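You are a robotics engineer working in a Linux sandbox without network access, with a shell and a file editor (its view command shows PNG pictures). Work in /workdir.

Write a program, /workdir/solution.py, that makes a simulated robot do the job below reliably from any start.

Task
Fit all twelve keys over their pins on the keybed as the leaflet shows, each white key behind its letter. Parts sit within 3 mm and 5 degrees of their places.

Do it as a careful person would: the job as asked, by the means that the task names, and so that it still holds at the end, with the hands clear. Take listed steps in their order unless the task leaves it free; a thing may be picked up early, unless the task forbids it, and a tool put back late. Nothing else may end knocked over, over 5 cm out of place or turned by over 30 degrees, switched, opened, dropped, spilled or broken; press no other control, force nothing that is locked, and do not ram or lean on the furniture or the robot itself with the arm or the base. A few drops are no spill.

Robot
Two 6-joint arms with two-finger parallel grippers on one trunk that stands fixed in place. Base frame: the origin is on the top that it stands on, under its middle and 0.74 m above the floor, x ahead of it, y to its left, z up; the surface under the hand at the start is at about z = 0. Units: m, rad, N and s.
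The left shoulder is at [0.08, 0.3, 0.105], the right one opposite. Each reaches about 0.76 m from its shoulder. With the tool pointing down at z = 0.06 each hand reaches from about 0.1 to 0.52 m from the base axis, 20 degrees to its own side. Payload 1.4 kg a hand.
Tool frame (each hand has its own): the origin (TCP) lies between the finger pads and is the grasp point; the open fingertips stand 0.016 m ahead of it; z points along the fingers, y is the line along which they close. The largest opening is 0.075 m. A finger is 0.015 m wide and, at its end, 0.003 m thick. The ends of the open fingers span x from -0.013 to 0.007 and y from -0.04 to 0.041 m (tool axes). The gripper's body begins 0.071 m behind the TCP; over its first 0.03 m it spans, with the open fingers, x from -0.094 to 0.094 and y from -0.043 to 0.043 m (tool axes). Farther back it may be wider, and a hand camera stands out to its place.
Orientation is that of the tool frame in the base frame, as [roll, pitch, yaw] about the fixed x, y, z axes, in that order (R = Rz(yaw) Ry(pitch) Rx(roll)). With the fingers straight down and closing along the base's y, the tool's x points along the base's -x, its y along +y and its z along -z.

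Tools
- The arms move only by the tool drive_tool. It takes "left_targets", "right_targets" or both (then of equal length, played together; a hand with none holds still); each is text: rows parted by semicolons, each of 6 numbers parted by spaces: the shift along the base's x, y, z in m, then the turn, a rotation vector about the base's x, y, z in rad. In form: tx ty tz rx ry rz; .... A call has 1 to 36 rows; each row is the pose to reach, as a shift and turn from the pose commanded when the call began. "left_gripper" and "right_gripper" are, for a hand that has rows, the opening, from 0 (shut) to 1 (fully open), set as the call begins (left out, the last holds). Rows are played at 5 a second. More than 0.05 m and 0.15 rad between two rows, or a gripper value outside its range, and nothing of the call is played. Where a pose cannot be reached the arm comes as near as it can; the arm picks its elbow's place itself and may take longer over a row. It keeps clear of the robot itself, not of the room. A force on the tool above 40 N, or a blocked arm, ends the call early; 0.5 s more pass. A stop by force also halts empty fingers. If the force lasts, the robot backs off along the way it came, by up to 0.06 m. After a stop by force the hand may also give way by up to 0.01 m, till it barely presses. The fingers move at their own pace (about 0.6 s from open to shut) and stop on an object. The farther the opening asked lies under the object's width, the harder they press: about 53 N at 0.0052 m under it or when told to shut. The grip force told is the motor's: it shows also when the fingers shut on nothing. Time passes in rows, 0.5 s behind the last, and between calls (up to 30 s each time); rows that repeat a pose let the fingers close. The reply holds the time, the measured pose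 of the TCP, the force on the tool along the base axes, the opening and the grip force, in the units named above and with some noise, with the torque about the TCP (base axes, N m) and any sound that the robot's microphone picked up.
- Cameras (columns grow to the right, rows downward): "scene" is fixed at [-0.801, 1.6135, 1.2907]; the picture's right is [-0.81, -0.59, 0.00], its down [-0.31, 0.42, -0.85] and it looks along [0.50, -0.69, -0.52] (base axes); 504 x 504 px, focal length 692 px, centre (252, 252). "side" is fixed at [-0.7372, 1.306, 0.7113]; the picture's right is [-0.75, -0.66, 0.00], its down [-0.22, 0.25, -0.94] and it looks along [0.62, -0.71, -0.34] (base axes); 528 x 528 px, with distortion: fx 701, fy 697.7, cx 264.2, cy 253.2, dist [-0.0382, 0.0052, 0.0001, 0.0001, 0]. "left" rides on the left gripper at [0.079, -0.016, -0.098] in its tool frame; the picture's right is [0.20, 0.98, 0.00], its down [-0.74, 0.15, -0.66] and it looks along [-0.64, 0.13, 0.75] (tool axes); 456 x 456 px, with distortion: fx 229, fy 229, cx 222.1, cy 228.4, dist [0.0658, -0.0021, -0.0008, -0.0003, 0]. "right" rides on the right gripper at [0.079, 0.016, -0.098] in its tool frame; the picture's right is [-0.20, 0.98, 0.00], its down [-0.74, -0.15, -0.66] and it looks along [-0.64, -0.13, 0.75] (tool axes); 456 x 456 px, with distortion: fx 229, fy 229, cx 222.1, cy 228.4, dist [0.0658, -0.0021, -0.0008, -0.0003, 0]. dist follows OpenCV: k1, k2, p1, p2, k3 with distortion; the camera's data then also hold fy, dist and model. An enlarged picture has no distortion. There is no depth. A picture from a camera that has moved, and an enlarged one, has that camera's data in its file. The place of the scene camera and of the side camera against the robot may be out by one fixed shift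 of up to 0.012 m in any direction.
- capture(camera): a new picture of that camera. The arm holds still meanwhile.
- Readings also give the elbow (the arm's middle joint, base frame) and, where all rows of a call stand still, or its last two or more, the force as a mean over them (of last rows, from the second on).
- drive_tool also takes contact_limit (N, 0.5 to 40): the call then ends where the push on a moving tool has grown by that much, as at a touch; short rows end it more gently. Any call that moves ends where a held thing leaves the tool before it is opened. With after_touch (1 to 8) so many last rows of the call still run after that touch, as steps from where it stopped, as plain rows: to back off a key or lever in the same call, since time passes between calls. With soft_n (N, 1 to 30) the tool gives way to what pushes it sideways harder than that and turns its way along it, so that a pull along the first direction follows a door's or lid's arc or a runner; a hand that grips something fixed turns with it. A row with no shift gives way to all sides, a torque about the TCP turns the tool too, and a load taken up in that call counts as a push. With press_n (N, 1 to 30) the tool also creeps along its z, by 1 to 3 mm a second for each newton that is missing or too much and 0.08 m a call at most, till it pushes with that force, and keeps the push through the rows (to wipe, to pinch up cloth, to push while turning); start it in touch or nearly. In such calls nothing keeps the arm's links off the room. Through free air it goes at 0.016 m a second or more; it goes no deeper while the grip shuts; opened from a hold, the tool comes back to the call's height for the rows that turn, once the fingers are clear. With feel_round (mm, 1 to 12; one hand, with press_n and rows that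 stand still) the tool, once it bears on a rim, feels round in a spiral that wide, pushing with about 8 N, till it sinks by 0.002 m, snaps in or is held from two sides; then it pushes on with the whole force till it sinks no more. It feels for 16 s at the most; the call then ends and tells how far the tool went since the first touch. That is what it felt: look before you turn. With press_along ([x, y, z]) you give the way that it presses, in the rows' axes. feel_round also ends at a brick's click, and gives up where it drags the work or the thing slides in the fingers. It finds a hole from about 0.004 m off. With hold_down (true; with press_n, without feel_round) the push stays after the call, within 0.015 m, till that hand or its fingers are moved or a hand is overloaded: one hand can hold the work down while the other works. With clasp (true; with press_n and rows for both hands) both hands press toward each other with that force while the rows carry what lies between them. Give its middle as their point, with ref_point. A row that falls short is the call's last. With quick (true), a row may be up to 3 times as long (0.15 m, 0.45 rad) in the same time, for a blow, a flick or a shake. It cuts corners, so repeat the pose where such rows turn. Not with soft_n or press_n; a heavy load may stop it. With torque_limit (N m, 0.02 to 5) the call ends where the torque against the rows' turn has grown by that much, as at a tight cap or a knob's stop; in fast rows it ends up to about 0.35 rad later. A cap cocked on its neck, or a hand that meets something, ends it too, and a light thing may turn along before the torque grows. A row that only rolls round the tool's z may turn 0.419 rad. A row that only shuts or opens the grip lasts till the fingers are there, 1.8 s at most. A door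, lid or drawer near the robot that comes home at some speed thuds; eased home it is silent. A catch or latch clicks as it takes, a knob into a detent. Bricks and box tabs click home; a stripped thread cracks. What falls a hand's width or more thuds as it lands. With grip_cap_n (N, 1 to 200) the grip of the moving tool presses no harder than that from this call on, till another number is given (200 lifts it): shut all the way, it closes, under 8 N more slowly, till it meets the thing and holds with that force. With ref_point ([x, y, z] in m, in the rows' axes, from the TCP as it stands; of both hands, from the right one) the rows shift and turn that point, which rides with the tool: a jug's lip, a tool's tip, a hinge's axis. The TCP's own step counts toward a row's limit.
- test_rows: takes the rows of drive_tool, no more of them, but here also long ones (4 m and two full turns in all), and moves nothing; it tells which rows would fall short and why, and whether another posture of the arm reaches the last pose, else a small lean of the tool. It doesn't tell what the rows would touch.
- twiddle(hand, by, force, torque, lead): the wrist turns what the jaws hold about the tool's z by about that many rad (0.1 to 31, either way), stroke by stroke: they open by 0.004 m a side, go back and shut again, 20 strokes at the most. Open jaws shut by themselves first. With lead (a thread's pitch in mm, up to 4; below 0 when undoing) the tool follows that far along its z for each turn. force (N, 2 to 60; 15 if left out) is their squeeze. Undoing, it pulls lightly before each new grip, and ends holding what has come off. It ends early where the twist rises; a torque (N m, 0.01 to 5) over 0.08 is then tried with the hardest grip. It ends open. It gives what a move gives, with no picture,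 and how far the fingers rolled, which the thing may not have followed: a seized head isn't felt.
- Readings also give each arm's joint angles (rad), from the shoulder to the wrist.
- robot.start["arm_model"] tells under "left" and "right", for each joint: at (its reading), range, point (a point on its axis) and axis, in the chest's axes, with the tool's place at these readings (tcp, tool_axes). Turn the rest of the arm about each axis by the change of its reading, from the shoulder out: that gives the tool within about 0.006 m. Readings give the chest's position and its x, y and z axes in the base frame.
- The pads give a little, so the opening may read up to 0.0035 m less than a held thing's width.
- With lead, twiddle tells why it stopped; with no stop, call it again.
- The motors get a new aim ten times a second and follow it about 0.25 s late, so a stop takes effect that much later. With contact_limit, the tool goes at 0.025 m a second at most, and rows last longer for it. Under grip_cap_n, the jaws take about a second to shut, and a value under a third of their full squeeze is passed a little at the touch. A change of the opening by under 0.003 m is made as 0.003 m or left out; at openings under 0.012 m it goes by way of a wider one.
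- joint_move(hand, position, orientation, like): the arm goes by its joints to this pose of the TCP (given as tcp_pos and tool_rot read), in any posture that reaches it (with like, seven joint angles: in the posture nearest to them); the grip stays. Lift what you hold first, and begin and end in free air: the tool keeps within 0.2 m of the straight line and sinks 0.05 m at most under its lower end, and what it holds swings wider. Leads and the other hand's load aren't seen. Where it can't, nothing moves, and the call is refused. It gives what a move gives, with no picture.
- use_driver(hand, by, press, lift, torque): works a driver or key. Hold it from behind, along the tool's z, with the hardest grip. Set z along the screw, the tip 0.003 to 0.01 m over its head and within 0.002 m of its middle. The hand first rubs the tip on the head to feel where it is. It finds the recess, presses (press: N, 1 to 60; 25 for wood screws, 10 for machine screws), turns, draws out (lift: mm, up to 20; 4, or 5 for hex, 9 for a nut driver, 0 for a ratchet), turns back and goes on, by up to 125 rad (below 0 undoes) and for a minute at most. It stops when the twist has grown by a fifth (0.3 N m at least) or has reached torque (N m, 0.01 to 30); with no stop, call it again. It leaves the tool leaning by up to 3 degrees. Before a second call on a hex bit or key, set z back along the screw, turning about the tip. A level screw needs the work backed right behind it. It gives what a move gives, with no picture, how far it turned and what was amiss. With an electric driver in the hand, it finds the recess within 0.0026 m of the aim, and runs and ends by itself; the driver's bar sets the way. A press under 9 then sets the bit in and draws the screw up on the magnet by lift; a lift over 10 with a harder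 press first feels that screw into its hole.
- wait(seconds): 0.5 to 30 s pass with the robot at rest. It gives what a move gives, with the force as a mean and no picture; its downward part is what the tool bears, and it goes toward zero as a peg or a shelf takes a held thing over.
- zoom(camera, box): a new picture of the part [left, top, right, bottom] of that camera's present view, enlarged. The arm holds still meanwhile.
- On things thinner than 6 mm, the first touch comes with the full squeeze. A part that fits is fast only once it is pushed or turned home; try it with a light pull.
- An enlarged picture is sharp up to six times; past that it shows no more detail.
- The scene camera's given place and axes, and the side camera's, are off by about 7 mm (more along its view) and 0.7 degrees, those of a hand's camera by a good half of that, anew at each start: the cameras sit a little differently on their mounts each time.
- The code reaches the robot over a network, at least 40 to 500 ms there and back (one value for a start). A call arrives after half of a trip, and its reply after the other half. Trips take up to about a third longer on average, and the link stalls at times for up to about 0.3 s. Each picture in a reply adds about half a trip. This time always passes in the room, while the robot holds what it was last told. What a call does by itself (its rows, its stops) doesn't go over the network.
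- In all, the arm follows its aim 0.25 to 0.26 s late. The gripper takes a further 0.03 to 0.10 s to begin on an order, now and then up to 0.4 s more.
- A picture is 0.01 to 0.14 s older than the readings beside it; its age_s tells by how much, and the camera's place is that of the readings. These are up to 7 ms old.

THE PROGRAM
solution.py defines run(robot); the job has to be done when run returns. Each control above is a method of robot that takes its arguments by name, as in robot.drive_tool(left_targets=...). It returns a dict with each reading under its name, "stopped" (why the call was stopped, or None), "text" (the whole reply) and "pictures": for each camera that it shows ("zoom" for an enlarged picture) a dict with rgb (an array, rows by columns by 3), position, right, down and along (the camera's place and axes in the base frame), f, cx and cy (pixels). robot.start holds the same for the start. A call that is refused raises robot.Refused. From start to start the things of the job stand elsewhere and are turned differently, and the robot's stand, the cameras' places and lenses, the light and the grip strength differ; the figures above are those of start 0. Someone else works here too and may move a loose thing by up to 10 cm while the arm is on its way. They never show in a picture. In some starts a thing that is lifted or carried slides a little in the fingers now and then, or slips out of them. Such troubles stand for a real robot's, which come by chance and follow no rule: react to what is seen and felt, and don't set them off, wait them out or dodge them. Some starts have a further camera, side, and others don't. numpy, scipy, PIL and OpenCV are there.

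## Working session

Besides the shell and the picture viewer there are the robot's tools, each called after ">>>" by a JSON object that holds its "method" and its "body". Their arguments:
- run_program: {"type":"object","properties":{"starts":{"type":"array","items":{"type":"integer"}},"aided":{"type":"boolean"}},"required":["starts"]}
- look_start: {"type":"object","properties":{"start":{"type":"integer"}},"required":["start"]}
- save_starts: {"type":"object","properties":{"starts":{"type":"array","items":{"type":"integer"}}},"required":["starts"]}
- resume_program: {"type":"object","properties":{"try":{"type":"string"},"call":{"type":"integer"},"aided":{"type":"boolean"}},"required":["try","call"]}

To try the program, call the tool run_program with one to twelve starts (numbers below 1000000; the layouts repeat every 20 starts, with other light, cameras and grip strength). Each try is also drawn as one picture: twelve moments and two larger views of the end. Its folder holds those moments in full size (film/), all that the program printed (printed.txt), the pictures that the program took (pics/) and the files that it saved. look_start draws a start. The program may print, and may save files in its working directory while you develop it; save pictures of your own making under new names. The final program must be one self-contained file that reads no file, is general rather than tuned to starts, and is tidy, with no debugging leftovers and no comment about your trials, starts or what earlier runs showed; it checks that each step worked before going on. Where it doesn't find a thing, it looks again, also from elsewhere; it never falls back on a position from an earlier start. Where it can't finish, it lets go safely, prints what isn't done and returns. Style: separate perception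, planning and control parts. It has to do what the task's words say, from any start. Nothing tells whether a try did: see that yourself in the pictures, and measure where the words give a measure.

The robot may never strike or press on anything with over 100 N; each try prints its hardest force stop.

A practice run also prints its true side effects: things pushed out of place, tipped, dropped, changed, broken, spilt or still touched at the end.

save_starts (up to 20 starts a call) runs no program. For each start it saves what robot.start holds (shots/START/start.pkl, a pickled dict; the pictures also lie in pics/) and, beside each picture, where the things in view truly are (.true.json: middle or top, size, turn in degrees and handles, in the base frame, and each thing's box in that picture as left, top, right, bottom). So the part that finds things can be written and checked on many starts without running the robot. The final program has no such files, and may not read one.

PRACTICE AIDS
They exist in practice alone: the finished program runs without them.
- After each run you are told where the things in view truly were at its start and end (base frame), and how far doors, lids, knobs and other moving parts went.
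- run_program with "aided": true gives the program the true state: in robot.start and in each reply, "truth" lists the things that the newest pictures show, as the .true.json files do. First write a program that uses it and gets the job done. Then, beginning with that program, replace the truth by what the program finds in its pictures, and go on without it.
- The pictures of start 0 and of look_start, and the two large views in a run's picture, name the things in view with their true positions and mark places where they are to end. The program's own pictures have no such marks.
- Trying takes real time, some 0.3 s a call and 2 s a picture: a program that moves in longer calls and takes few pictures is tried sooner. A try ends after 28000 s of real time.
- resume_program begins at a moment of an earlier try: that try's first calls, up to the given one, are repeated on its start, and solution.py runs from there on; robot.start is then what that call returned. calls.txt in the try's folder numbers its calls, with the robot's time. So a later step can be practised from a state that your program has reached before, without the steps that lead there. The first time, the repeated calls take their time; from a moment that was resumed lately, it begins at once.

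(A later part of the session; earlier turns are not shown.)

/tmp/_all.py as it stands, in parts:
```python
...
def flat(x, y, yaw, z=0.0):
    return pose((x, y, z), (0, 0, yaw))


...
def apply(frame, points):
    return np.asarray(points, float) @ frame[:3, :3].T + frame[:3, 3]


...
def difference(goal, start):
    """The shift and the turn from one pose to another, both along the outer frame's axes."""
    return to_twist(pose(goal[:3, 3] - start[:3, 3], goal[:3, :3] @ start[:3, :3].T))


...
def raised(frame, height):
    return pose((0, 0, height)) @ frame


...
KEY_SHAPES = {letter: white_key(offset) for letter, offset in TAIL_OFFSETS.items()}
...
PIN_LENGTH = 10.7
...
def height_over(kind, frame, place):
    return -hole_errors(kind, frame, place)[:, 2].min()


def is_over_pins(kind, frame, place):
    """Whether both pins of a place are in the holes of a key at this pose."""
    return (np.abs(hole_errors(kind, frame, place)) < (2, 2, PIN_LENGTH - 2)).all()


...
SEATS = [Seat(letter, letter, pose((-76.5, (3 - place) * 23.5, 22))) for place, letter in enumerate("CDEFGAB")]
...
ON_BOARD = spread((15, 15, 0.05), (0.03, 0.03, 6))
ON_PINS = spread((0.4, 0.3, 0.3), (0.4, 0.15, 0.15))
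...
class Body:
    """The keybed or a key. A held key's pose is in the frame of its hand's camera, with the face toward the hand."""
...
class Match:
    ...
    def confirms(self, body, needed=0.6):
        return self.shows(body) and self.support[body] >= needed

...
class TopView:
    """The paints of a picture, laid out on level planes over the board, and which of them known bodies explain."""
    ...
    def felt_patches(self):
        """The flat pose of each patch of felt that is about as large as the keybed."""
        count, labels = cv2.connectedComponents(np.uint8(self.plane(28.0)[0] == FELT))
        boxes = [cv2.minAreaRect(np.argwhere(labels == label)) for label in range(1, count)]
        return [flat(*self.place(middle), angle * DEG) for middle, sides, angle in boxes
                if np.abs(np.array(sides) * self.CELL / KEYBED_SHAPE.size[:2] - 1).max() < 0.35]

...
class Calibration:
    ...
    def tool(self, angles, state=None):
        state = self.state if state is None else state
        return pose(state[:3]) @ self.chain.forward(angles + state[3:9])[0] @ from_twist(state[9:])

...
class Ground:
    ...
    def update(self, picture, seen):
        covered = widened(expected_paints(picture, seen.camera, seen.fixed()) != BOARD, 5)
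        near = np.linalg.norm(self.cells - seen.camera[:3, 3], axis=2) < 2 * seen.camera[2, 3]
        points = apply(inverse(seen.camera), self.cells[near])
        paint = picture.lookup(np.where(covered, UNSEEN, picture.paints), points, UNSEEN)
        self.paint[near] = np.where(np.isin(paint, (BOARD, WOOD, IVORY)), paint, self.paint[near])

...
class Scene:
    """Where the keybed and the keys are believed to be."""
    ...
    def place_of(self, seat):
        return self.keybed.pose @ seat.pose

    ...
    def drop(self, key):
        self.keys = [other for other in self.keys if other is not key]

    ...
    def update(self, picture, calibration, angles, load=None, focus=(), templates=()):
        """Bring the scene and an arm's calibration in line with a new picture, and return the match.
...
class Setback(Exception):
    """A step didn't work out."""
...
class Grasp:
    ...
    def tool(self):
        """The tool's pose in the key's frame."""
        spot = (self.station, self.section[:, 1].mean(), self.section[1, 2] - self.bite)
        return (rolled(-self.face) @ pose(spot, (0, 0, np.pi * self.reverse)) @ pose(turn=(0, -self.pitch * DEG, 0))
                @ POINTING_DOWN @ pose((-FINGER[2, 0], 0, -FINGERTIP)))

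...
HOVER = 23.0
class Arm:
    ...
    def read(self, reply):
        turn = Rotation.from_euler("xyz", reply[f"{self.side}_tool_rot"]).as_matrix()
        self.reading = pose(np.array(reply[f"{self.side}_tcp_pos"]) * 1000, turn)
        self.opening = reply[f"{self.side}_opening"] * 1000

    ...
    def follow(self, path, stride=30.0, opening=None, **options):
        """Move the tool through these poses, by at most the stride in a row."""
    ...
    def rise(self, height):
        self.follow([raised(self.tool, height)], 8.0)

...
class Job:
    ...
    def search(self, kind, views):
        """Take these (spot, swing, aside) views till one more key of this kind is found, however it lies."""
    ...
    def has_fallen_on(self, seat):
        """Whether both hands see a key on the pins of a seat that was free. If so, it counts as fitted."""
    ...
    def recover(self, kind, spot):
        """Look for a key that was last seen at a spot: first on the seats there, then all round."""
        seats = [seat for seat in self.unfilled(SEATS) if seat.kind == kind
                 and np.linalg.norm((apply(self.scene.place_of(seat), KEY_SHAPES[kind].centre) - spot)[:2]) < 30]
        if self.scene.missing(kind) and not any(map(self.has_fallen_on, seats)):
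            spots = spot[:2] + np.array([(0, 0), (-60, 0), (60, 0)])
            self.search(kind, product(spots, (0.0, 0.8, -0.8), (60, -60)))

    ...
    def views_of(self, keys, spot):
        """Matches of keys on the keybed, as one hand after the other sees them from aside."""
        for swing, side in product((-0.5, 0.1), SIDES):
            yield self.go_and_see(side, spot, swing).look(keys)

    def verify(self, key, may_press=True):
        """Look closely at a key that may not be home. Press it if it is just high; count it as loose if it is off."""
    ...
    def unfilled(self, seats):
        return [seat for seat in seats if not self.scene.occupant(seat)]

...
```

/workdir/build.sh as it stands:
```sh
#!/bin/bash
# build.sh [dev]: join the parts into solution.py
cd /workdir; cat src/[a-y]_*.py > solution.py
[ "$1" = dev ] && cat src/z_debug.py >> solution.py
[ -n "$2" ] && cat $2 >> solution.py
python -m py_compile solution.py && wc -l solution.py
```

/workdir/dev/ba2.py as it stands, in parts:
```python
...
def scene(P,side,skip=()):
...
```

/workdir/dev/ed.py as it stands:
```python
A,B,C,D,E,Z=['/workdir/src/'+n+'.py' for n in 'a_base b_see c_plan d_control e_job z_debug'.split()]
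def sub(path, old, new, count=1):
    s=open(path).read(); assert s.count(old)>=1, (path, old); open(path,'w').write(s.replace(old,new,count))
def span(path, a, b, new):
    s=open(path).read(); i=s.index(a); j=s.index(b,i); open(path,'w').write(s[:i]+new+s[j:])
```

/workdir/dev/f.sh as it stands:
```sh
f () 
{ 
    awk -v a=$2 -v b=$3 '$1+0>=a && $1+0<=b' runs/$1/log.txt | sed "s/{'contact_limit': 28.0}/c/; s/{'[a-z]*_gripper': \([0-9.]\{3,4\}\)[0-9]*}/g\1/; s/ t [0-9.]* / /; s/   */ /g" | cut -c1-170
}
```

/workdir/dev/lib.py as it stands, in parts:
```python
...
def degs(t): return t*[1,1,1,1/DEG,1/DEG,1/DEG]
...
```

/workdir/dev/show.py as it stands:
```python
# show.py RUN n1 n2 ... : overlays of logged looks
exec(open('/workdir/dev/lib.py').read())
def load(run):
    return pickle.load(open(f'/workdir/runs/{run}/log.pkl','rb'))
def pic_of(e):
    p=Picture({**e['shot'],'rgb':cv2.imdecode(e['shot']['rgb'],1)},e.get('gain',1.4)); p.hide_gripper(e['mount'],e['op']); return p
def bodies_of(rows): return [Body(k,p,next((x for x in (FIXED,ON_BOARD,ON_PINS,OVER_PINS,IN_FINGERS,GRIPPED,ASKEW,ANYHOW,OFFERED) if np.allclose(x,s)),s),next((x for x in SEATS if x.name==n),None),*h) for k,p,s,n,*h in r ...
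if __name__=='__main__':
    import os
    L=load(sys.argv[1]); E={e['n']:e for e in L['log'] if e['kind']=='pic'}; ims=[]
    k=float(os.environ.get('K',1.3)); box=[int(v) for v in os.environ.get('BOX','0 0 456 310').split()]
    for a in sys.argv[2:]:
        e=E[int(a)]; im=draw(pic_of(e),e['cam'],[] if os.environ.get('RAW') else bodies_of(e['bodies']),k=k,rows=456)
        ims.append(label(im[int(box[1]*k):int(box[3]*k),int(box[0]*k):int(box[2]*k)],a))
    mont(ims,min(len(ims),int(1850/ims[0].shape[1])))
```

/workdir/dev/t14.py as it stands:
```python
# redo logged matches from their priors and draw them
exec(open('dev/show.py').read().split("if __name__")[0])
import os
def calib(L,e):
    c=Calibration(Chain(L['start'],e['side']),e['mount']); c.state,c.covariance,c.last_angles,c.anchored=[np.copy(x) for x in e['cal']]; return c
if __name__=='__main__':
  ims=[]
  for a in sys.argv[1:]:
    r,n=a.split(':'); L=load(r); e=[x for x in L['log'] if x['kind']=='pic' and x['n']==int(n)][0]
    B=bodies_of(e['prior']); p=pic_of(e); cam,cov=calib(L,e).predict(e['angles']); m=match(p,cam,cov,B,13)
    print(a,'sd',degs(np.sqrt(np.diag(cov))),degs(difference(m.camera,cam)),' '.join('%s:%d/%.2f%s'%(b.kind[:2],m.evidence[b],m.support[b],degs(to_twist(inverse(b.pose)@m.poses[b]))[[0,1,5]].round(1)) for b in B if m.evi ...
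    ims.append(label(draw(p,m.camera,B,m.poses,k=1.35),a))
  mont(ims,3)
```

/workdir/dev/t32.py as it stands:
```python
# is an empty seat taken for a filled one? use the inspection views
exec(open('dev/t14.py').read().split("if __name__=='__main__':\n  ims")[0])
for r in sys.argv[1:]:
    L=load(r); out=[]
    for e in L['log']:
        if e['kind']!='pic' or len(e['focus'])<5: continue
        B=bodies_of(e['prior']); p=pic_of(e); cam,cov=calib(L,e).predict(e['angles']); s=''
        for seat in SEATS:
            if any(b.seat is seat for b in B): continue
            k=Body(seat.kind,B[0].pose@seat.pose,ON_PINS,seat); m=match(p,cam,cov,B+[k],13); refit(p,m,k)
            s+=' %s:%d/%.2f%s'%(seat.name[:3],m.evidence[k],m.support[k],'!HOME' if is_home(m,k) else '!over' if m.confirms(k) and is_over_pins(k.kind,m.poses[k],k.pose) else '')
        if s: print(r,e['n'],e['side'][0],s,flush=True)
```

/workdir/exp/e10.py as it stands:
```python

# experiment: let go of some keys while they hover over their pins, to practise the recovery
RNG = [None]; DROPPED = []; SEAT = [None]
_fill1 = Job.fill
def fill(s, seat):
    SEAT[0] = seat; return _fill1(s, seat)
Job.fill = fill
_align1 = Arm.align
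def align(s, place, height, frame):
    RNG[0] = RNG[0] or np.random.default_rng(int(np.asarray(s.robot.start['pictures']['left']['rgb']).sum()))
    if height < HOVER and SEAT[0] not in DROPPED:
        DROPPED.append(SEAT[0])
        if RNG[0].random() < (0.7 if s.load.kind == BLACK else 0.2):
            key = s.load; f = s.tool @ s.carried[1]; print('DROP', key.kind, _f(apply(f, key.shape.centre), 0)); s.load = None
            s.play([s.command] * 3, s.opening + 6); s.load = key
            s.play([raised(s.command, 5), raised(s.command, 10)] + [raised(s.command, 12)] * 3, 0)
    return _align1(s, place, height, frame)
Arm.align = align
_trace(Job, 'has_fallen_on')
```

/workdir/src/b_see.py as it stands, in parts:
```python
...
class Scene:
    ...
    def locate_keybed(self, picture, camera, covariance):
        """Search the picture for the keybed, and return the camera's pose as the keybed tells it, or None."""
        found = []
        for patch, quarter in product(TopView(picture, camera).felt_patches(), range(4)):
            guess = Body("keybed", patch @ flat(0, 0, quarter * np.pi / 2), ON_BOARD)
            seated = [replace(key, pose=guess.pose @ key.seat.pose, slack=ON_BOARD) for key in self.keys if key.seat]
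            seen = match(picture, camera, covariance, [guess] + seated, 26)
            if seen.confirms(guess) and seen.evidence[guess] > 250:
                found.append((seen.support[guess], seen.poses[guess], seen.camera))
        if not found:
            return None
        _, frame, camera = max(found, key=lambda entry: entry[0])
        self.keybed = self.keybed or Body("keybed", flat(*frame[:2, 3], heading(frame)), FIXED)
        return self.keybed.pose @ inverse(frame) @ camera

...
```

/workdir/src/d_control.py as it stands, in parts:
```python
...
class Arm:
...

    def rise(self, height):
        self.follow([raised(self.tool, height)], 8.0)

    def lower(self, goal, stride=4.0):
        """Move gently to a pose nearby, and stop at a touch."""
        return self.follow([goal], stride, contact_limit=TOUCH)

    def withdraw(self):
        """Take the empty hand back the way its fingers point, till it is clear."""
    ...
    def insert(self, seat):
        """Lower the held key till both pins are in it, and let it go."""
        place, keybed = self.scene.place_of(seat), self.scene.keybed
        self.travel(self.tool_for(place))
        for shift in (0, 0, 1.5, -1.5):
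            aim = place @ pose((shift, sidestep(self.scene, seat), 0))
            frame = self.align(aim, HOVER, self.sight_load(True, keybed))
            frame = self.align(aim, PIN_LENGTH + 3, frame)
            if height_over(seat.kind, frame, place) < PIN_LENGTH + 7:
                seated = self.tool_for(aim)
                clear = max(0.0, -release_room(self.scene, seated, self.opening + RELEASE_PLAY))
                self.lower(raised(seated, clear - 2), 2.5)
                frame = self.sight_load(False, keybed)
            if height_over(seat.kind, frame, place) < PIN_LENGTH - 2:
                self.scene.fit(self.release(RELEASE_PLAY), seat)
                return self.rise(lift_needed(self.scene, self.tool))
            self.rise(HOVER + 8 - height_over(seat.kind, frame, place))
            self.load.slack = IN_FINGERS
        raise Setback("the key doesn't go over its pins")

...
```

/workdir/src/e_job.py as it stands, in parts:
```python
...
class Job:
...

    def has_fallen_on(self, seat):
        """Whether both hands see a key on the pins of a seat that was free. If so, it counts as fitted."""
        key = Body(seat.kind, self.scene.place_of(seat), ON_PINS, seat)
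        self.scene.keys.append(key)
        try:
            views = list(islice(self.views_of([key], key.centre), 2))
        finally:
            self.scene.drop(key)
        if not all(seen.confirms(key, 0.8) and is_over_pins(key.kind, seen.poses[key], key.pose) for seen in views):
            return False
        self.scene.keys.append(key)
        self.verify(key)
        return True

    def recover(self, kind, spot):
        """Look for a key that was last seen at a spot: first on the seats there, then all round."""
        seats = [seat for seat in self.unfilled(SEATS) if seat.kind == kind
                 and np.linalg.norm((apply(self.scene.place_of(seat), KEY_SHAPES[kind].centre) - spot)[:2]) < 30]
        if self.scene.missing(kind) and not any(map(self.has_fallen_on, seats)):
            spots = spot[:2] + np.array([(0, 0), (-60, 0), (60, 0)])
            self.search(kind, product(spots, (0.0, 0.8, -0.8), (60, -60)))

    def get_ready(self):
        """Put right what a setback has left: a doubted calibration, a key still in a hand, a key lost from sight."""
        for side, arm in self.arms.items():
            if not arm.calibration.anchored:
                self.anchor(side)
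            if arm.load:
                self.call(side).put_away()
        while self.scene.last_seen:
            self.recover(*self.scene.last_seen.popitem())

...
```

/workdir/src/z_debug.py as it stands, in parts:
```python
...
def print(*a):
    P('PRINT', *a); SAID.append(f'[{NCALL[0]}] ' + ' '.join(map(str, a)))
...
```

View /workdir/pics/m.png

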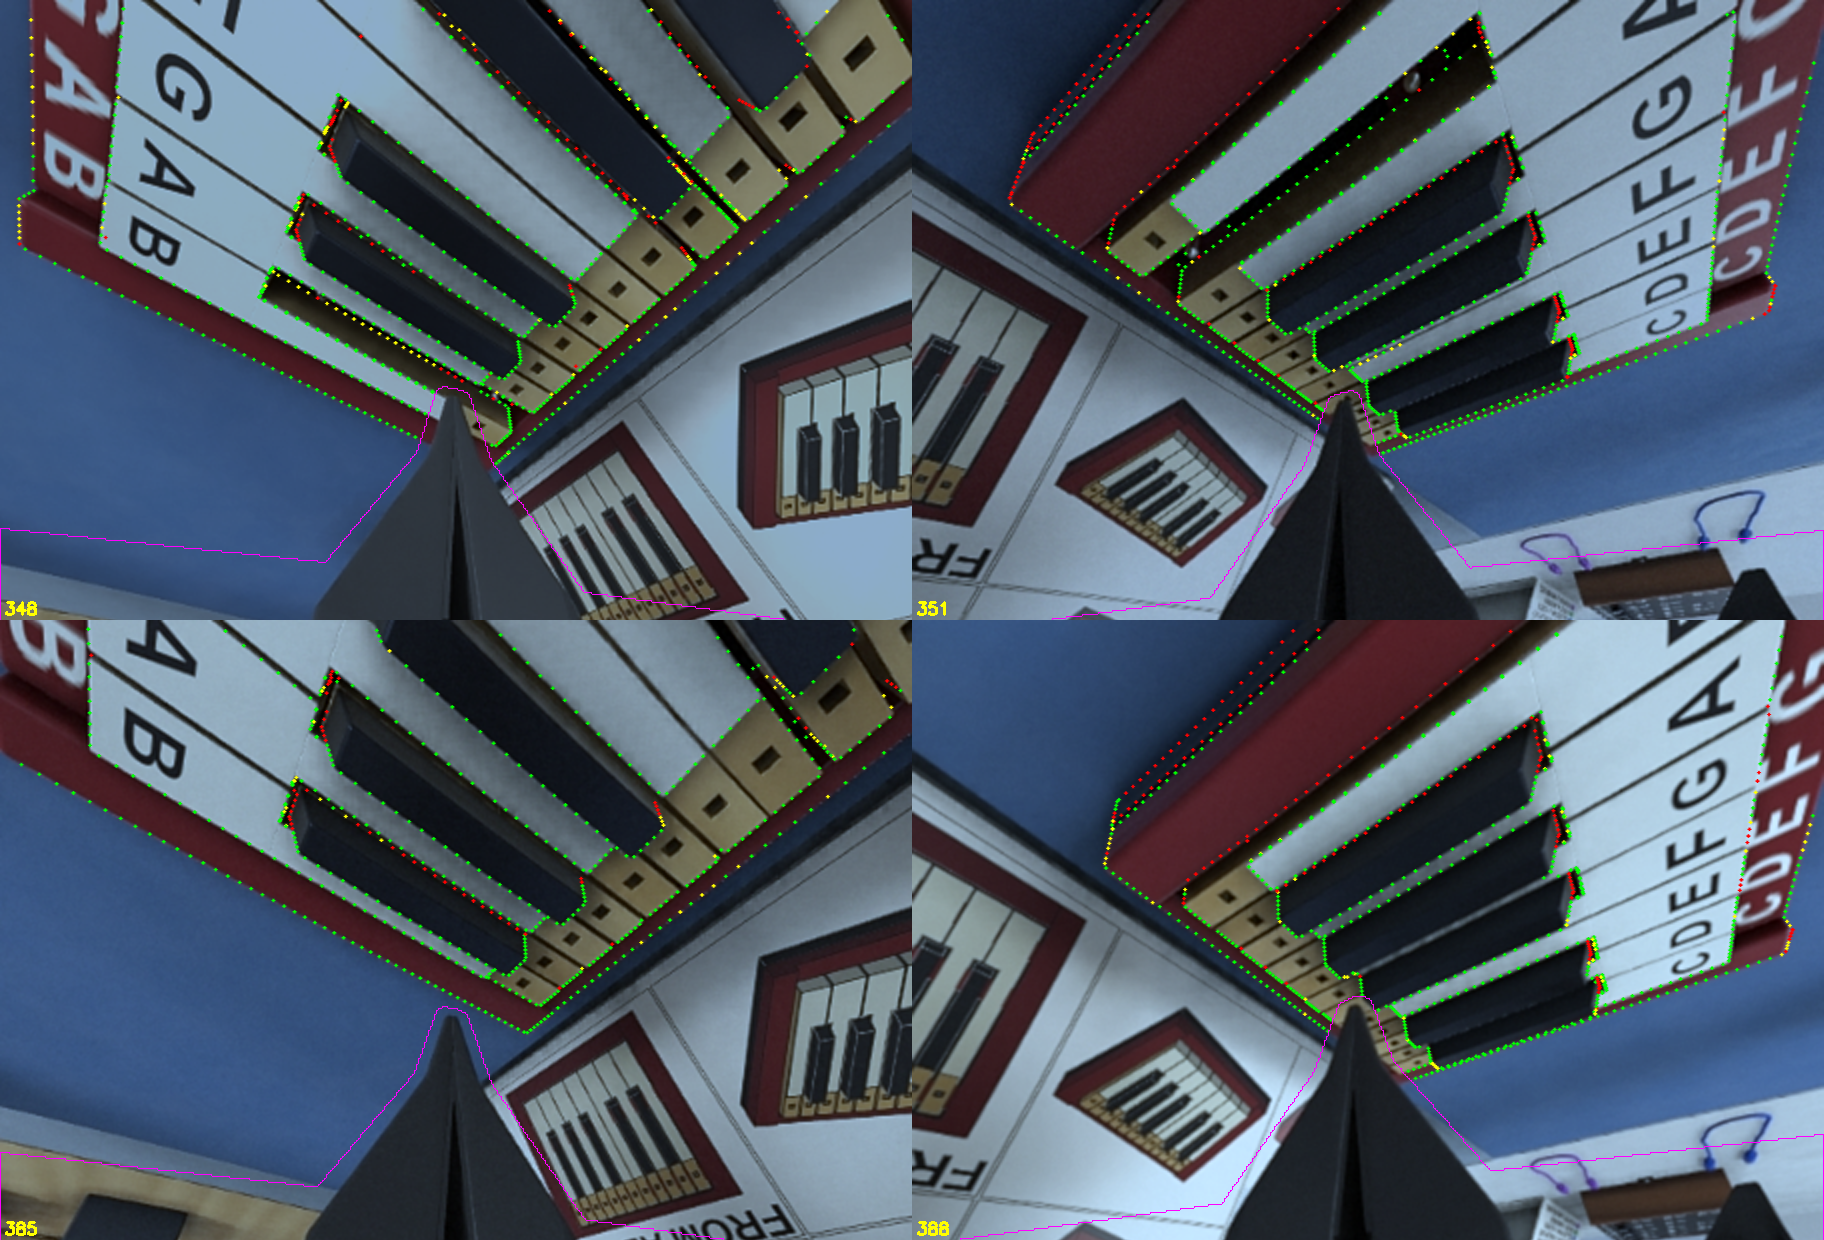

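```bash
cd /workdir; export OMP_NUM_THREADS=1 OPENBLAS_NUM_THREADS=1; source dev/f.sh; f 021_start221 440 470 | cut -c1-150;  f 021_start221 585 593 | cut -c1-150; f 021_start221 648 692 | grep -v drive; grep -c UNANCH runs/020_*/log.txt | tr '\n' ' '
```

```text
 440 look r 2.3s (-0.5 -0.5 0.4 0.1 -0.0 0.0) ke:783/0.98 *bl:46/0.78 hand (-55.8 0.0 -19.1 0.6 21.7 0.2)
 440 at (1.7 3.2 31.3) (1.7 3.6 33.7)
 441 drive r 2 (0.1 1.3 7.8 0.8 -0.9 0.2) F (-2 -1 15) op 10.1 
 442 look r 2.5s (-0.5 -0.4 -0.3 -0.0 0.1 0.1) ke:760/0.99 *bl:47/0.98 hand (-56.0 0.2 -17.3 0.6 23.5 0.5)
 442 at (1.5 3.4 32.1) (1.5 4.4 32.7)
 442 ALIGN right (368 5 22) 23.0 (368 9 54)
 443 drive r 4 (0.5 -2.7 -7.3 -1.4 0.0 -0.6) c F (-1 1 15) op 10.1 
 444 look r 2.0s (-0.2 -0.2 0.2 0.0 0.1 0.1) ke:793/0.99 *bl:45/0.97 hand (-55.9 0.1 -17.3 0.7 23.5 0.5)
 444 at (1.9 3.6 31.8) (1.9 4.5 32.9)
 445 drive r 3 (-0.1 -1.3 -3.6 -0.5 0.3 -0.2) c F (-4 -2 16) op 10.1 
 446 look r 3.1s (-0.4 -0.4 0.2 0.0 0.0 0.1) ke:805/0.98 *bl:46/0.98 hand (-55.9 0.0 -17.3 0.7 23.5 0.5)
 446 at (2.3 3.7 31.6) (2.3 4.5 33.0)
 446 ALIGN right (368 5 22) 13.7 (369 9 53)
 447 drive r 6 (-0.2 -1.7 -12.9 -0.4 0.4 -0.2) c F (-5 -2 21) op 10.1 
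 448 look r 2.8s (-0.3 -1.0 0.5 0.1 -0.0 0.2) ke:780/0.97 *bl:45/0.84 hand (-55.9 0.0 -17.3 0.7 23.5 0.5)
 448 at (3.0 3.9 31.2) (2.9 4.6 33.3)
 449 drive r 4 (-0.5 -1.4 -7.5 -0.5 0.6 -0.2) c F (-6 -3 20) op 10.1 
 450 look r 3.9s (-0.3 -0.4 0.2 0.0 -0.0 0.0) ke:787/0.98 *bl:43/0.74 hand (-55.9 -0.0 -17.3 0.7 23.5 0.5)
 450 at (3.5 4.2 31.1) (3.5 4.8 33.5)
 451 drive r 3 (0.5 2.1 8.2 0.6 -0.9 0.3) F (-6 -3 18) op 10.1 
 452 look r 3.3s (-0.3 -0.4 -0.1 0.0 0.1 0.1) ke:768/0.97 *bl:36/0.95 hand (-56.0 -0.0 -15.9 0.7 24.9 0.6)
 452 at (3.5 4.1 31.8) (3.5 4.8 32.3)
 452 ALIGN right (365 5 22) 23.0 (370 9 54)
 453 drive r 5 (-4.5 -3.6 -7.2 -1.1 0.2 -0.4) c F (-6 -4 20) op 10.1 
 454 look r 3.6s (-0.4 -0.6 0.3 0.1 -0.0 0.2) ke:755/0.95 *bl:40/0.97 hand (-55.9 -0.1 -15.9 0.7 25.0 0.6)
 454 at (4.4 4.5 31.3) (4.4 4.8 33.0)
 455 drive r 3 (-2.3 -1.9 -3.4 -0.5 0.5 -0.0) c F (-4 0 23) op 10.1 
 456 look r 5.5s (-0.1 -0.0 0.3 0.0 -0.0 0.1) ke:755/0.96 *bl:36/0.94 hand (-57.6 -0.1 -13.0 0.7 30.6 0.6)
 456 PRINT slid black (-2.8 -0.0 0.2 -2.3 0.0 -8.2)
 456 at (2.3 4.6 31.4) (2.0 5.0 25.3)
 457 drive r 3 (-3.1 -2.1 -2.2 -0.7 -5.0 0.1) c F (-4 0 22) op 10.1 
 458 look r 3.5s (-0.1 -0.7 -0.7 -0.0 0.1 0.1) ke:707/0.98 *bl:52/0.90 hand (-56.0 -0.2 -8.1 0.6 31.9 0.6)
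 458 PRINT slid black (-1.2 -0.1 4.6 -1.2 -0.1 2.6)
 458 at (5.1 4.8 31.7) (5.1 4.4 32.2)
 458 ALIGN right (365 5 22) 13.7 (372 10 54)
 459 drive r 7 (-2.4 -1.5 -14.8 -0.3 -0.8 0.2) c F (-5 -1 24) op 10.1 
 460 look r 2.6s (0.8 0.1 5.4 0.6 -0.5 0.1) ke:675/0.99 *bl:52/0.48 hand (-55.9 -0.4 -8.0 0.7 31.9 0.6)
 460 at (7.0 5.2 30.4) (6.9 4.3 33.5)
 461 drive r 5 (-4.0 -2.4 -10.3 -0.8 1.2 0.3) c F (-6 -2 29) op 10.2 
 462 look r 3.2s (0.1 -0.6 0.5 0.1 -0.1 0.0) ke:687/0.99 *bl:46/0.48 hand (-56.0 -0.4 -8.1 0.7 31.9 0.6)
 462 at (7.9 5.5 30.0) (7.8 4.5 34.0)
 463 drive r 3 (4.6 2.9 6.7 0.6 -1.6 -0.3) F (-6 -1 28) op 10.2 
 463 PRINT Key G sharp: the key doesn't go over its pins.
 463 PUT_AWAY right
 463 LAY_DOWN right (219 -15 0)
 464 drive r 3 (0.6 0.5 14.7 -0.2 -0.5 -0.1) F (-8 -4 21) op 10.2 
 465 drive r 17 (-181.1 14.9 -23.7 -1.5 5.0 75.9) F (-0 -0 14) op 10.2 
 466 look r 3.4s (1.4 -0.8 -6.5 -0.8 -0.7 -0.6) ke:266/0.89 *bl:54/0.98 hand (-55.3 0.1 -9.9 0.7 27.9 0.5)
 466 PRINT gripped black (1.4 0.3 -0.2 1.7 0.2 5.8)
 467 drive r 9 (-9.0 -8.8 -25.5 -4.1 8.3 1.5) c F (-1 -5 19) op 10.2 
 467 RELEASE right 16
 468 drive r 4 (0.0 0.0 0.0 0.0 0.0 0.0) g0.34 F (-1 -5 18) op 25.9 
 469 drive r 6 (-9.7 -17.8 32.9 0.6 -2.8 -0.1) F (3 2 4) op 26.1 
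 470 look r 4.9s (1.3 -0.7 -2.0 -0.1 0.2 -0.1) ke:315/0.91 GONE ['black'] 
 470 SEARCH black <itertools.product object at 0x7fdae6fcf980>
 470 GO_AND_SEE left (259 72) 0.0 60
 585 drive l 5 (-1.7 0.8 -9.1 0.5 0.8 0.1) c F (-6 4 35) op 10.1 
 586 look l 2.9s (0.2 -0.1 1.0 -0.1 -0.1 0.0) ke:665/0.96 bl:64/0.62 *bl:56/0.65 hand (-55.6 0.6 -23.4 -0.2 15.2 -0.3)
 586 at (4.6 -3.3 30.6) (4.5 -3.4 33.8)
 587 drive l 3 (3.1 -1.6 8.2 -0.6 -1.3 0.0) F (-7 5 31) op 10.1 
 587 PRINT Key G sharp: the key doesn't go over its pins.
 587 PUT_AWAY left
 587 LAY_DOWN left (219 97 0)
 588 drive l 3 (0.2 0.0 13.3 0.2 -0.1 -0.0) F (-6 4 26) op 10.1 
 589 drive l 18 (-193.2 42.1 -21.1 5.5 -2.9 -74.5) F (0 0 1) op 10.2 stopped in row 14 (left hand): the force on the tool passed its limit at 40 N (th
 589 PRINT Key G sharp: the left arm didn't get through.
 589 PUT_AWAY left
 589 LAY_DOWN left (219 97 0)
 590 drive l 3 (-0.1 0.1 11.6 0.0 -0.0 0.0) F (-0 2 -1) op 10.2 
 591 drive l 9 (-136.1 76.9 -30.5 16.3 18.7 -26.1) F (1 -1 0) op 10.2 
 592 look l 3.9s (-2.9 1.4 -12.4 1.4 -0.1 0.3) ke:262/0.86 A:30/0.50 *bl:61/0.98 hand (-55.6 0.3 -3.5 0.0 33.9 -0.0)
 592 PRINT gripped black (-10.3 -0.1 11.5 -5.8 0.4 -15.9)
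 593 drive l 7 (2.3 4.3 -20.8 -19.6 -6.1 -1.2) c F (-1 -0 2) op 10.2 
 593 RELEASE left 16
 649 look l 2.5s (0.1 -0.3 0.7 0.0 -0.2 0.2) ke:645/0.97 *bl:56/0.65 hand (-55.7 0.7 -23.3 -0.1 15.2 -0.3)
 649 at (4.9 -3.4 30.2) (4.8 -3.6 33.8)
 650 PRINT Key G sharp: the key doesn't go over its pins.
 650 PUT_AWAY left
 650 LAY_DOWN left (219 97 0)
 653 look l 9.3s (5.6 -0.6 -7.6 0.7 -0.2 0.8) ke:391/0.26 A:96/0.22 B:107/0.36 F:27/0.18 bl:33/0.25 *bl:43/0.75 UNANCHORED hand (-54.0 0.9 -1.5 -0.1 34.0 -0.3)
 653 PRINT gripped black (-10.0 0.3 14.0 -5.5 0.4 -13.4)
 654 RELEASE left 16
 657 look l 1.2s (-0.9 -0.3 0.3 -0.2 -0.0 0.0) UNANCHORED EMPTY 
 657 SEARCH black <itertools.product object at 0x7fdae6f32dc0>
 657 GO_AND_SEE right (324 -43) 0.0 60
 660 look r 3.7s (0.2 1.2 2.3 -0.4 0.6 -0.1) ke:522/0.92 A:84/0.91 B:128/0.95 
 660 GO_AND_SEE right (324 -43) 0.0 -60
 662 look r 22.5s (-0.1 0.7 0.0 0.2 0.2 0.5) ke:483/0.98 A:43/0.94 E:28/0.97 C:33/0.97 B:63/0.96 G:63/0.92 bl:25/0.88 bl:24/0.90 +bl^1:124/0.99 
 662 PLAN 0.3s left face 1 station 104 bite 8.0 pitch 8 play 20 handover
 663 PICK left black(296 -38 41) 
 663 REACH_ROUND left black(296 -38 41) 
 665 look l 1.3s (-1.1 0.5 0.3 -0.1 0.0 0.2) UNANCHORED EMPTY 
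 665 PRINT Key G sharp: the key doesn't look as expected.
 665 ANCHOR left
 665 GO_AND_SEE left (344 41) 0.3
 667 look l 1.4s (0.0 0.8 0.3 0.0 0.0 0.3) UNANCHORED EMPTY 
 667 GO_AND_SEE left (320, np.int64(70)) 0.3
 669 look l 1.3s (-0.4 -0.5 0.0 -0.0 0.0 0.1) UNANCHORED EMPTY 
 669 GO_AND_SEE left (320, np.int64(0)) 0.3
 671 look l 1.3s (-0.5 -0.1 -0.2 -0.0 -0.1 0.1) UNANCHORED EMPTY 
 671 GO_AND_SEE left (320, np.int64(150)) 0.3
 673 look l 1.4s (-0.3 -0.2 -0.0 -0.0 -0.0 0.0) UNANCHORED EMPTY 
 673 GO_AND_SEE left (320, np.int64(-70)) 0.3
 675 look l 1.3s (-0.4 -0.0 -0.0 -0.1 -0.1 0.1) UNANCHORED EMPTY 
 675 GO_AND_SEE left (260, np.int64(70)) 0.3
 677 look l 1.2s (-0.4 -0.1 0.3 -0.1 -0.1 0.0) UNANCHORED EMPTY 
 677 GO_AND_SEE left (260, np.int64(0)) 0.3
 679 look l 1.4s (-0.4 0.0 0.1 -0.1 -0.0 0.0) UNANCHORED EMPTY 
 679 GO_AND_SEE left (260, np.int64(150)) 0.3
 681 look l 1.3s (-0.2 -0.5 0.1 -0.0 -0.0 0.1) UNANCHORED EMPTY 
 681 GO_AND_SEE left (260, np.int64(-70)) 0.3
 683 look l 1.3s (-0.5 -0.4 0.2 -0.1 -0.0 0.1) UNANCHORED EMPTY 
 683 GO_AND_SEE left (400, np.int64(70)) 0.3
 685 look l 1.2s (0.1 -0.2 0.2 -0.1 -0.1 0.1) UNANCHORED EMPTY 
 685 GO_AND_SEE left (400, np.int64(0)) 0.3
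 687 look l 1.2s (-0.3 -0.6 0.0 -0.0 -0.1 0.1) UNANCHORED EMPTY 
 687 GO_AND_SEE left (400, np.int64(150)) 0.3
 689 look l 11.3s (0.3 -0.3 -0.1 -0.1 -0.0 0.1) UNANCHORED EMPTY 
 689 GO_AND_SEE left (400, np.int64(-70)) 0.3
 691 look l 8.6s (-0.3 0.0 0.4 -0.2 -0.0 -0.0) UNANCHORED EMPTY 
 691 PRINT Key G sharp: the left camera doesn't find the keybed.
 691 ANCHOR left
 691 GO_AND_SEE left (344 41) 0.3
runs/020_start201/log.txt:0 runs/020_start202/log.txt:0 runs/020_start203/log.txt:0 runs/020_start204/log.txt:0 runs/020_start205/log.txt:0 runs/020_start206/log.txt:2 runs/020_start207/log.txt:0 runs/020_start208/log.txt:0 runs/020_start209/log.txt:0 runs/020_start210/log.txt:0 runs/020_start211/log.txt:0 runs/020_start220/log.txt:2 
```

```bash
cd /workdir; export OMP_NUM_THREADS=1 OPENBLAS_NUM_THREADS=1; (python dev/t32.py 020_start20{1,2,3,4,5,6} > /tmp/o1 & python dev/t32.py 020_start2{07,08,09,10,11,20} > /tmp/o2; wait); cat /tmp/o1 /tmp/o2
```

```text
020_start201 238 l  C s:46/0.87!over D s:39/0.78!HOME F s:36/0.11 G s:35/0.11 A s:26/0.11
020_start201 241 r  C s:33/0.15 D s:40/0.07 F s:54/0.39 G s:40/0.07 A s:32/0.75!over
020_start202 219 l  C s:43/0.85!over D s:34/0.77!over F s:34/0.84!over G s:29/0.12 A s:37/0.61
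020_start202 222 r  C s:34/0.25 D s:44/0.61 F s:54/0.46 G s:31/0.07 A s:29/0.07
020_start203 244 l  C s:49/0.86 D s:37/0.81!HOME F s:30/0.79!over G s:25/0.75!over A s:25/0.10
020_start203 247 r  C s:30/0.29 D s:40/0.68 F s:31/0.12 G s:31/0.07 A s:33/0.07
020_start204 236 l  C s:50/0.83 D s:38/0.71!HOME F s:35/0.07 G s:43/0.55 A s:32/0.62
020_start204 239 r  C s:32/0.17 D s:45/0.25 F s:32/0.07 G s:29/0.07 A s:31/0.07
020_start205 233 l  C s:46/0.85!over D s:42/0.93!over F s:54/0.38 G s:28/0.79!over A s:30/0.64!over
020_start205 236 r  C s:37/0.26 D s:62/0.16 F s:52/0.62!over G s:52/0.28 A s:40/0.07
020_start206 246 l  C s:44/0.80 D s:39/0.88!over F s:37/0.11 G s:44/0.35 A s:26/0.11
020_start206 249 r  C s:30/0.25 D s:44/0.61 F s:33/0.16 G s:33/0.06 A s:33/0.07
020_start207 220 l  C s:49/0.87!over D s:39/0.78!HOME F s:30/0.88!over G s:31/0.12 A s:31/0.68
020_start207 223 r  C s:36/0.23 D s:60/0.20 F s:32/0.07 G s:54/0.04 A s:35/0.07
020_start208 322 l  C s:47/0.83!HOME D s:41/0.88!over F s:32/0.75!over G s:29/0.12 A s:29/0.66
020_start208 325 r  C s:36/0.23 D s:41/0.11 F s:53/0.27 G s:49/0.04 A s:32/0.07
020_start209 240 l  C s:53/0.88 D s:49/0.88!over F s:29/0.77!over G s:33/0.11 A s:39/0.62
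020_start209 243 r  C s:33/0.21 D s:38/0.66 F s:51/0.37 G s:36/0.07 A s:30/0.88!over
020_start210 231 l  C s:51/0.81 D s:45/0.83!over F s:32/0.89!over G s:62/0.63!over A s:23/0.12
020_start210 234 r  C s:30/0.29 D s:59/0.39 F s:54/0.37 G s:37/0.05 A s:31/0.07
020_start211 216 l  C s:47/0.83!HOME D s:40/0.69!over F s:42/0.90!over G s:35/0.18 A s:41/0.63
020_start211 219 r  C s:33/0.31 D s:48/0.74 F s:53/0.63!over G s:35/0.05 A s:32/0.07
020_start220 237 l  C s:48/0.87 D s:43/0.85!over F s:30/0.79!over G s:26/0.79!over A s:21/0.10
020_start220 240 r  C s:32/0.12 D s:34/0.25 F s:60/0.33 G s:39/0.11 A s:32/0.06
```

```bash
cd /workdir; export OMP_NUM_THREADS=1 OPENBLAS_NUM_THREADS=1; grep -h -B3 UNANCH runs/020_start206/log.txt runs/020_start220/log.txt | cut -c1-140; echo; cat runs/020_*/log.txt runs/015_*/log.txt runs/014_*/log.txt | grep "ALIGN.* 13.7 " | sed 's/.* \([0-9]*\))$/\1/' | sort -n | uniq -c | tr '\n' ';'; RAW=1 K=1.3 python dev/show.py 021_start221 653 667 669 677 683 689
```

```text
  17 GO_AND_SEE  right (331 61) 0.3
  18    drive l 9 (-148.3 29.1 14.6 0.3 5.9 -1.0)  F (2 1 2) op 0.0 t 48.5  
  19    drive r 21 (20.7 390.3 -15.1 4.4 -13.7 35.8) {'right_gripper': 0.0} F (-1 -4 -2) op 0.0 t 53.9  
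  20   look r 12.1s (-0.2 -0.4 0.2 -0.0 0.0 0.1)   UNANCHORED EMPTY 
  20 GO_AND_SEE  right (320, np.int64(-70)) 0.3
  21    drive r 8 (-10.8 -130.5 -0.2 -4.1 7.1 -11.5) {'right_gripper': 0.0} F (1 1 0) op 0.0 t 58.7  
  22   look r 10.4s (-0.4 -0.1 0.1 -0.1 0.0 0.1)   UNANCHORED EMPTY 
--
   0 GO_AND_SEE  left (320, np.int64(70)) 0.3
   1    drive r 6 (-86.8 -33.3 12.5 -0.3 -2.1 0.0)  F (2 1 1) op 75.0 t 4.9  
   2    drive l 13 (-76.7 -226.8 5.6 -1.4 -7.5 -24.4) {'left_gripper': 0.0} F (-2 2 -0) op 0.0 t 8.2  
   3   look l 13.5s (-0.0 0.3 -0.6 0.0 0.0 -0.0)   UNANCHORED EMPTY 
   3 GO_AND_SEE  left (320, np.int64(0)) 0.3
   4    drive l 5 (0.5 -70.0 -0.7 0.1 -0.1 -7.5) {'left_gripper': 0.0} F (-3 4 -3) op 0.0 t 11.6  
   5   look l 8.1s (-0.1 0.4 -0.1 -0.1 0.0 -0.0)   UNANCHORED EMPTY 

     37 43;     70 44;     99 45;     62 46;     44 47;      2 48;      5 49;      1 50;
```

View /workdir/pics/m.png

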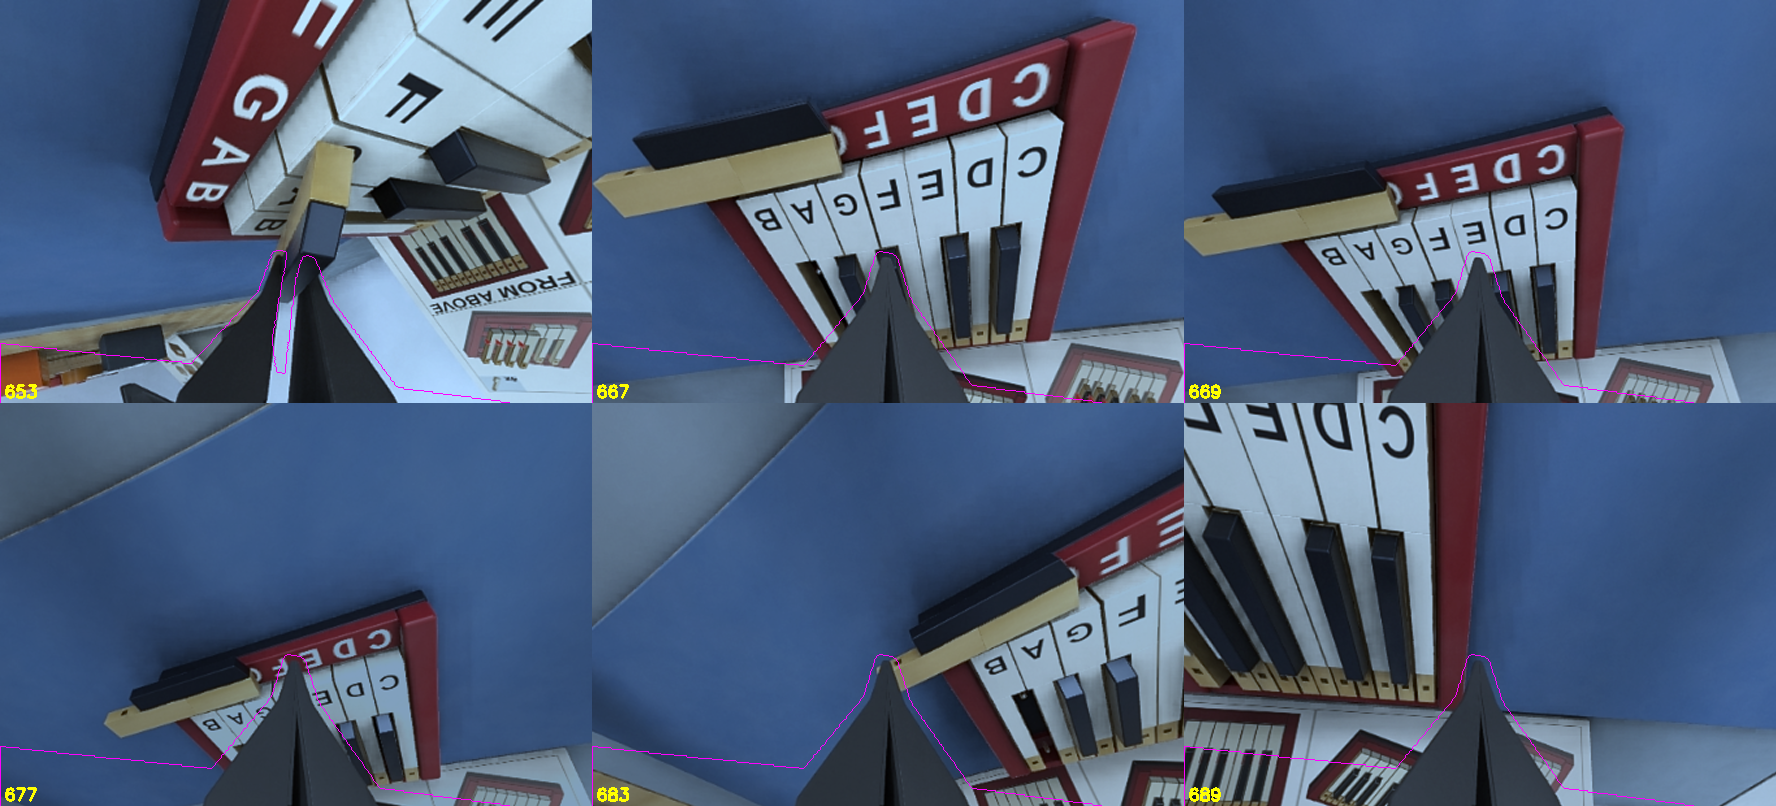

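```bash
cd /workdir; export OMP_NUM_THREADS=1 OPENBLAS_NUM_THREADS=1
cat > /tmp/e.py <<'EOF'
exec(open('/workdir/dev/ed.py').read())
sub(D, '''    def rise(self, height):
        self.follow([raised(self.tool, height)], 8.0)
''', '''    def rise(self, height):
        """Go straight up. An arm that has been pressing on something needs several calls to come free."""
        goal = raised(self.tool, height)
        for _ in range(6):
            self.follow([goal], 8.0)
            if self.tool[2, 3] > goal[2, 3] - 6:
                break
''')
sub(D, '''            frame = self.align(aim, PIN_LENGTH + 3, frame)
''', '''            if height_over(seat.kind, frame, place) > HOVER + 7:
                raise Setback("something is in the way of the key")
            frame = self.align(aim, PIN_LENGTH + 3, frame)
''')
sub(B, '''        found = []
        for patch, quarter in product(TopView(picture, camera).felt_patches(), range(4)):
            guess = Body("keybed", patch @ flat(0, 0, quarter * np.pi / 2), ON_BOARD)
''', '''        patches, found = TopView(picture, camera).felt_patches(), []
        frames = [patch @ flat(0, 0, quarter * np.pi / 2) for patch, quarter in product(patches, range(4))]
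        for frame in frames + ([self.keybed.pose] if self.keybed else []):
            guess = Body("keybed", frame, ON_BOARD)
''')
sub(E, "seen.confirms(key, 0.8) and is_over_pins(key.kind, seen.poses[key], key.pose) for seen in views", "seen.confirms(key) and is_over_pins(key.kind, seen.poses[key], key.pose) for seen in views")
span(E, '    def recover(self', '    def get_ready', '''    def recover(self, kind, spot):
        """Look for a key that was last seen at a spot: first all round it, then on the free seats there."""
        missing, spots = self.scene.missing(kind), spot[:2] + np.array([(0, 0), (-60, 0), (60, 0)])
        self.search(kind, product(spots, (0.0, 0.8, -0.8), (60, -60)))
        gaps = {seat: np.linalg.norm((apply(self.scene.place_of(seat), KEY_SHAPES[kind].centre) - spot)[:2])
                for seat in self.unfilled(SEATS) if seat.kind == kind}
        for seat in sorted(gaps, key=gaps.get):
            if gaps[seat] < 30 and 0 < missing == self.scene.missing(kind):
                self.check_seat(seat)

''')
span(E, '    def has_fallen_on(self', '    def recover', '''    def check_seat(self, seat):
        """If both hands see a key on the pins of a seat that was free, it has fallen there and counts as fitted."""
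        key = Body(seat.kind, self.scene.place_of(seat), ON_PINS, seat)
        self.scene.keys.append(key)
        try:
            views = list(islice(self.views_of([key], key.centre), 2))
        finally:
            self.scene.drop(key)
        if all(seen.confirms(key) and is_over_pins(key.kind, seen.poses[key], key.pose) for seen in views):
            self.scene.keys.append(key)
            self.verify(key)

''')
EOF
python /tmp/e.py; sed -i "s/has_fallen_on/check_seat/" exp/e10.py; ./build.sh dev
cat > dev/t33.py <<'EOF'
# replay the looks in which an arm was not anchored
exec(open('dev/t14.py').read().split("if __name__=='__main__':\n  ims")[0])
for a in sys.argv[1:]:
    r,ns=a.split(':'); L=load(r)
    for e in L['log']:
        if e['kind']!='pic' or e['cal'][3] or not e['prior'] or (ns and e['n'] not in eval(ns+',')): continue
        B=bodies_of(e['prior']); sc=Scene(); sc.keybed,sc.keys=B[0],[b for b in B[1:] if not b.held]; c=calib(L,e); t=time.time(); pred=c.tool(e['angles'])@c.mount
        m=sc.update(pic_of(e),c,e['angles'])
        print(r,e['n'],'%.0fs'%(time.time()-t),'anchored' if c.anchored else '-',m.evidence.get(sc.keybed),round(m.support.get(sc.keybed,0),2),degs(difference(m.camera,pred)).round(1),'vs log',degs(difference(m.camera,e['cam'])).round(1),flush=True)
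EOF
(python dev/t33.py 021_start221:657,665,667,669,671,673,675,677,679,681,683,685,687,689,691 > /tmp/o1 2>&1 & python dev/t33.py 020_start2{01,02,03,04,05,06,07,08,09,10,11,20}: > /tmp/o2 2>&1; wait); cat /tmp/o1 /tmp/o2
```

```text
1917 solution.py
021_start221 657 1s - None 0 [ 0. -0. -0.  0.  0.  0.] vs log [0. 0. 0. 0. 0. 0.]
021_start221 665 0s - None 0 [-0. -0. -0.  0. -0.  0.] vs log [0. 0. 0. 0. 0. 0.]
021_start221 667 2s anchored 821 0.84 [-1.3 -2.1 -0.4  0.5  0.1 -0.1] vs log [-1.3 -2.1 -0.4  0.5  0.1 -0.1]
021_start221 669 2s anchored 699 0.87 [-1.7 -1.9  0.3  0.4  0.2 -0.1] vs log [-1.7 -1.9  0.3  0.4  0.2 -0.1]
021_start221 671 2s anchored 854 0.88 [-0.6 -1.2 -1.   0.5  0.1  0.2] vs log [-0.6 -1.2 -1.   0.5  0.1  0.2]
021_start221 673 2s anchored 791 0.93 [-2.6 -1.6  1.1  0.1 -0.1 -0.1] vs log [-2.6 -1.6  1.1  0.1 -0.1 -0.1]
021_start221 675 2s - None 0 [-0.  0. -0.  0.  0.  0.] vs log [0. 0. 0. 0. 0. 0.]
021_start221 677 1s anchored 618 0.93 [-2.9 -2.9  0.1  0.6  0.3  0. ] vs log [-2.9 -2.9  0.1  0.6  0.3  0. ]
021_start221 679 2s anchored 753 0.95 [-1.2 -1.3 -2.2  0.8  0.1  0.1] vs log [-1.2 -1.3 -2.2  0.8  0.1  0.1]
021_start221 681 1s anchored 363 0.93 [-3.2 -2.6  1.7  0.2  0.2  0.1] vs log [-3.2 -2.6  1.7  0.2  0.2  0.1]
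021_start221 683 2s anchored 635 0.89 [-0.5 -1.1 -1.3  0.8  0.3  0. ] vs log [-0.5 -1.1 -1.3  0.8  0.3  0. ]
021_start221 685 2s anchored 900 0.95 [-1.2 -1.3  0.4  0.1  0.  -0.1] vs log [-1.2 -1.3  0.4  0.1  0.  -0.1]
021_start221 687 1s anchored 783 0.96 [ 0.1 -0.4 -1.4  0.4 -0.   0.2] vs log [ 0.1 -0.4 -1.4  0.4 -0.   0.2]
021_start221 689 6s anchored 595 0.97 [-1.6 -0.8  0.9 -0.1 -0.1 -0.1] vs log [-1.6 -0.8  0.9 -0.1 -0.1 -0.1]
021_start221 691 4s anchored 443 0.95 [ 0.7  0.2 -1.8  0.7  0.4 -0. ] vs log [ 0.7  0.2 -1.8  0.7  0.4 -0. ]
020_start201 20 2s anchored 507 0.99 [  5.  -25.2  -2.8   2.   -1.5   0.1] vs log [0. 0. 0. 0. 0. 0.]
020_start202 20 1s anchored 501 1.0 [-10.9  -1.3  -4.1   1.2  -1.1  -2. ] vs log [0. 0. 0. 0. 0. 0.]
020_start203 20 1s anchored 492 1.0 [-0.4  5.5 -1.7  0.9  0.5 -1.4] vs log [0. 0. 0. 0. 0. 0.]
020_start204 20 2s anchored 499 0.99 [-2.3 -0.7 -2.   0.5  0.6 -3.2] vs log [0. 0. 0. 0. 0. 0.]
020_start205 20 1s anchored 514 0.96 [ 0.7 -9.6 -1.1 -3.8 -0.7  2.4] vs log [0. 0. 0. 0. 0. 0.]
020_start206 20 1s - None 0 [0. 0. 0. 0. 0. 0.] vs log [0. 0. 0. 0. 0. 0.]
020_start206 22 1s anchored 363 0.95 [ 16.5 -24.2   4.8  -3.5   3.4   5.1] vs log [ 16.5 -24.2   4.8  -3.5   3.4   5.1]
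020_start206 24 1s anchored 507 0.97 [ 17.3 -25.8   4.8  -4.    3.2   5. ] vs log [0. 0. 0. 0. 0. 0.]
020_start207 20 1s anchored 497 0.91 [ 2.3 -7.1 -0.5 -1.8  0.8  0.2] vs log [-0.  0.  0. -0.  0. -0.]
020_start208 20 2s anchored 469 0.99 [ 9.2 -7.6 -2.  -3.   1.7 -3.3] vs log [0. 0. 0. 0. 0. 0.]
020_start209 20 1s anchored 481 0.98 [ 12.  -19.3  -0.1  -1.5   3.3   1.5] vs log [0. 0. 0. 0. 0. 0.]
020_start210 20 1s anchored 518 0.99 [ -1.  -18.1   0.6  -1.2   1.2   2.4] vs log [0. 0. 0. 0. 0. 0.]
020_start211 20 1s anchored 504 0.98 [  1.2 -12.5  -4.3  -2.3  -1.8   3.8] vs log [0. 0. 0. 0. 0. 0.]
020_start220 24 2s anchored 479 1.0 [-13.5   5.3  -4.2   2.6  -2.2   0.1] vs log [0. 0. 0. 0. 0. 0.]
```

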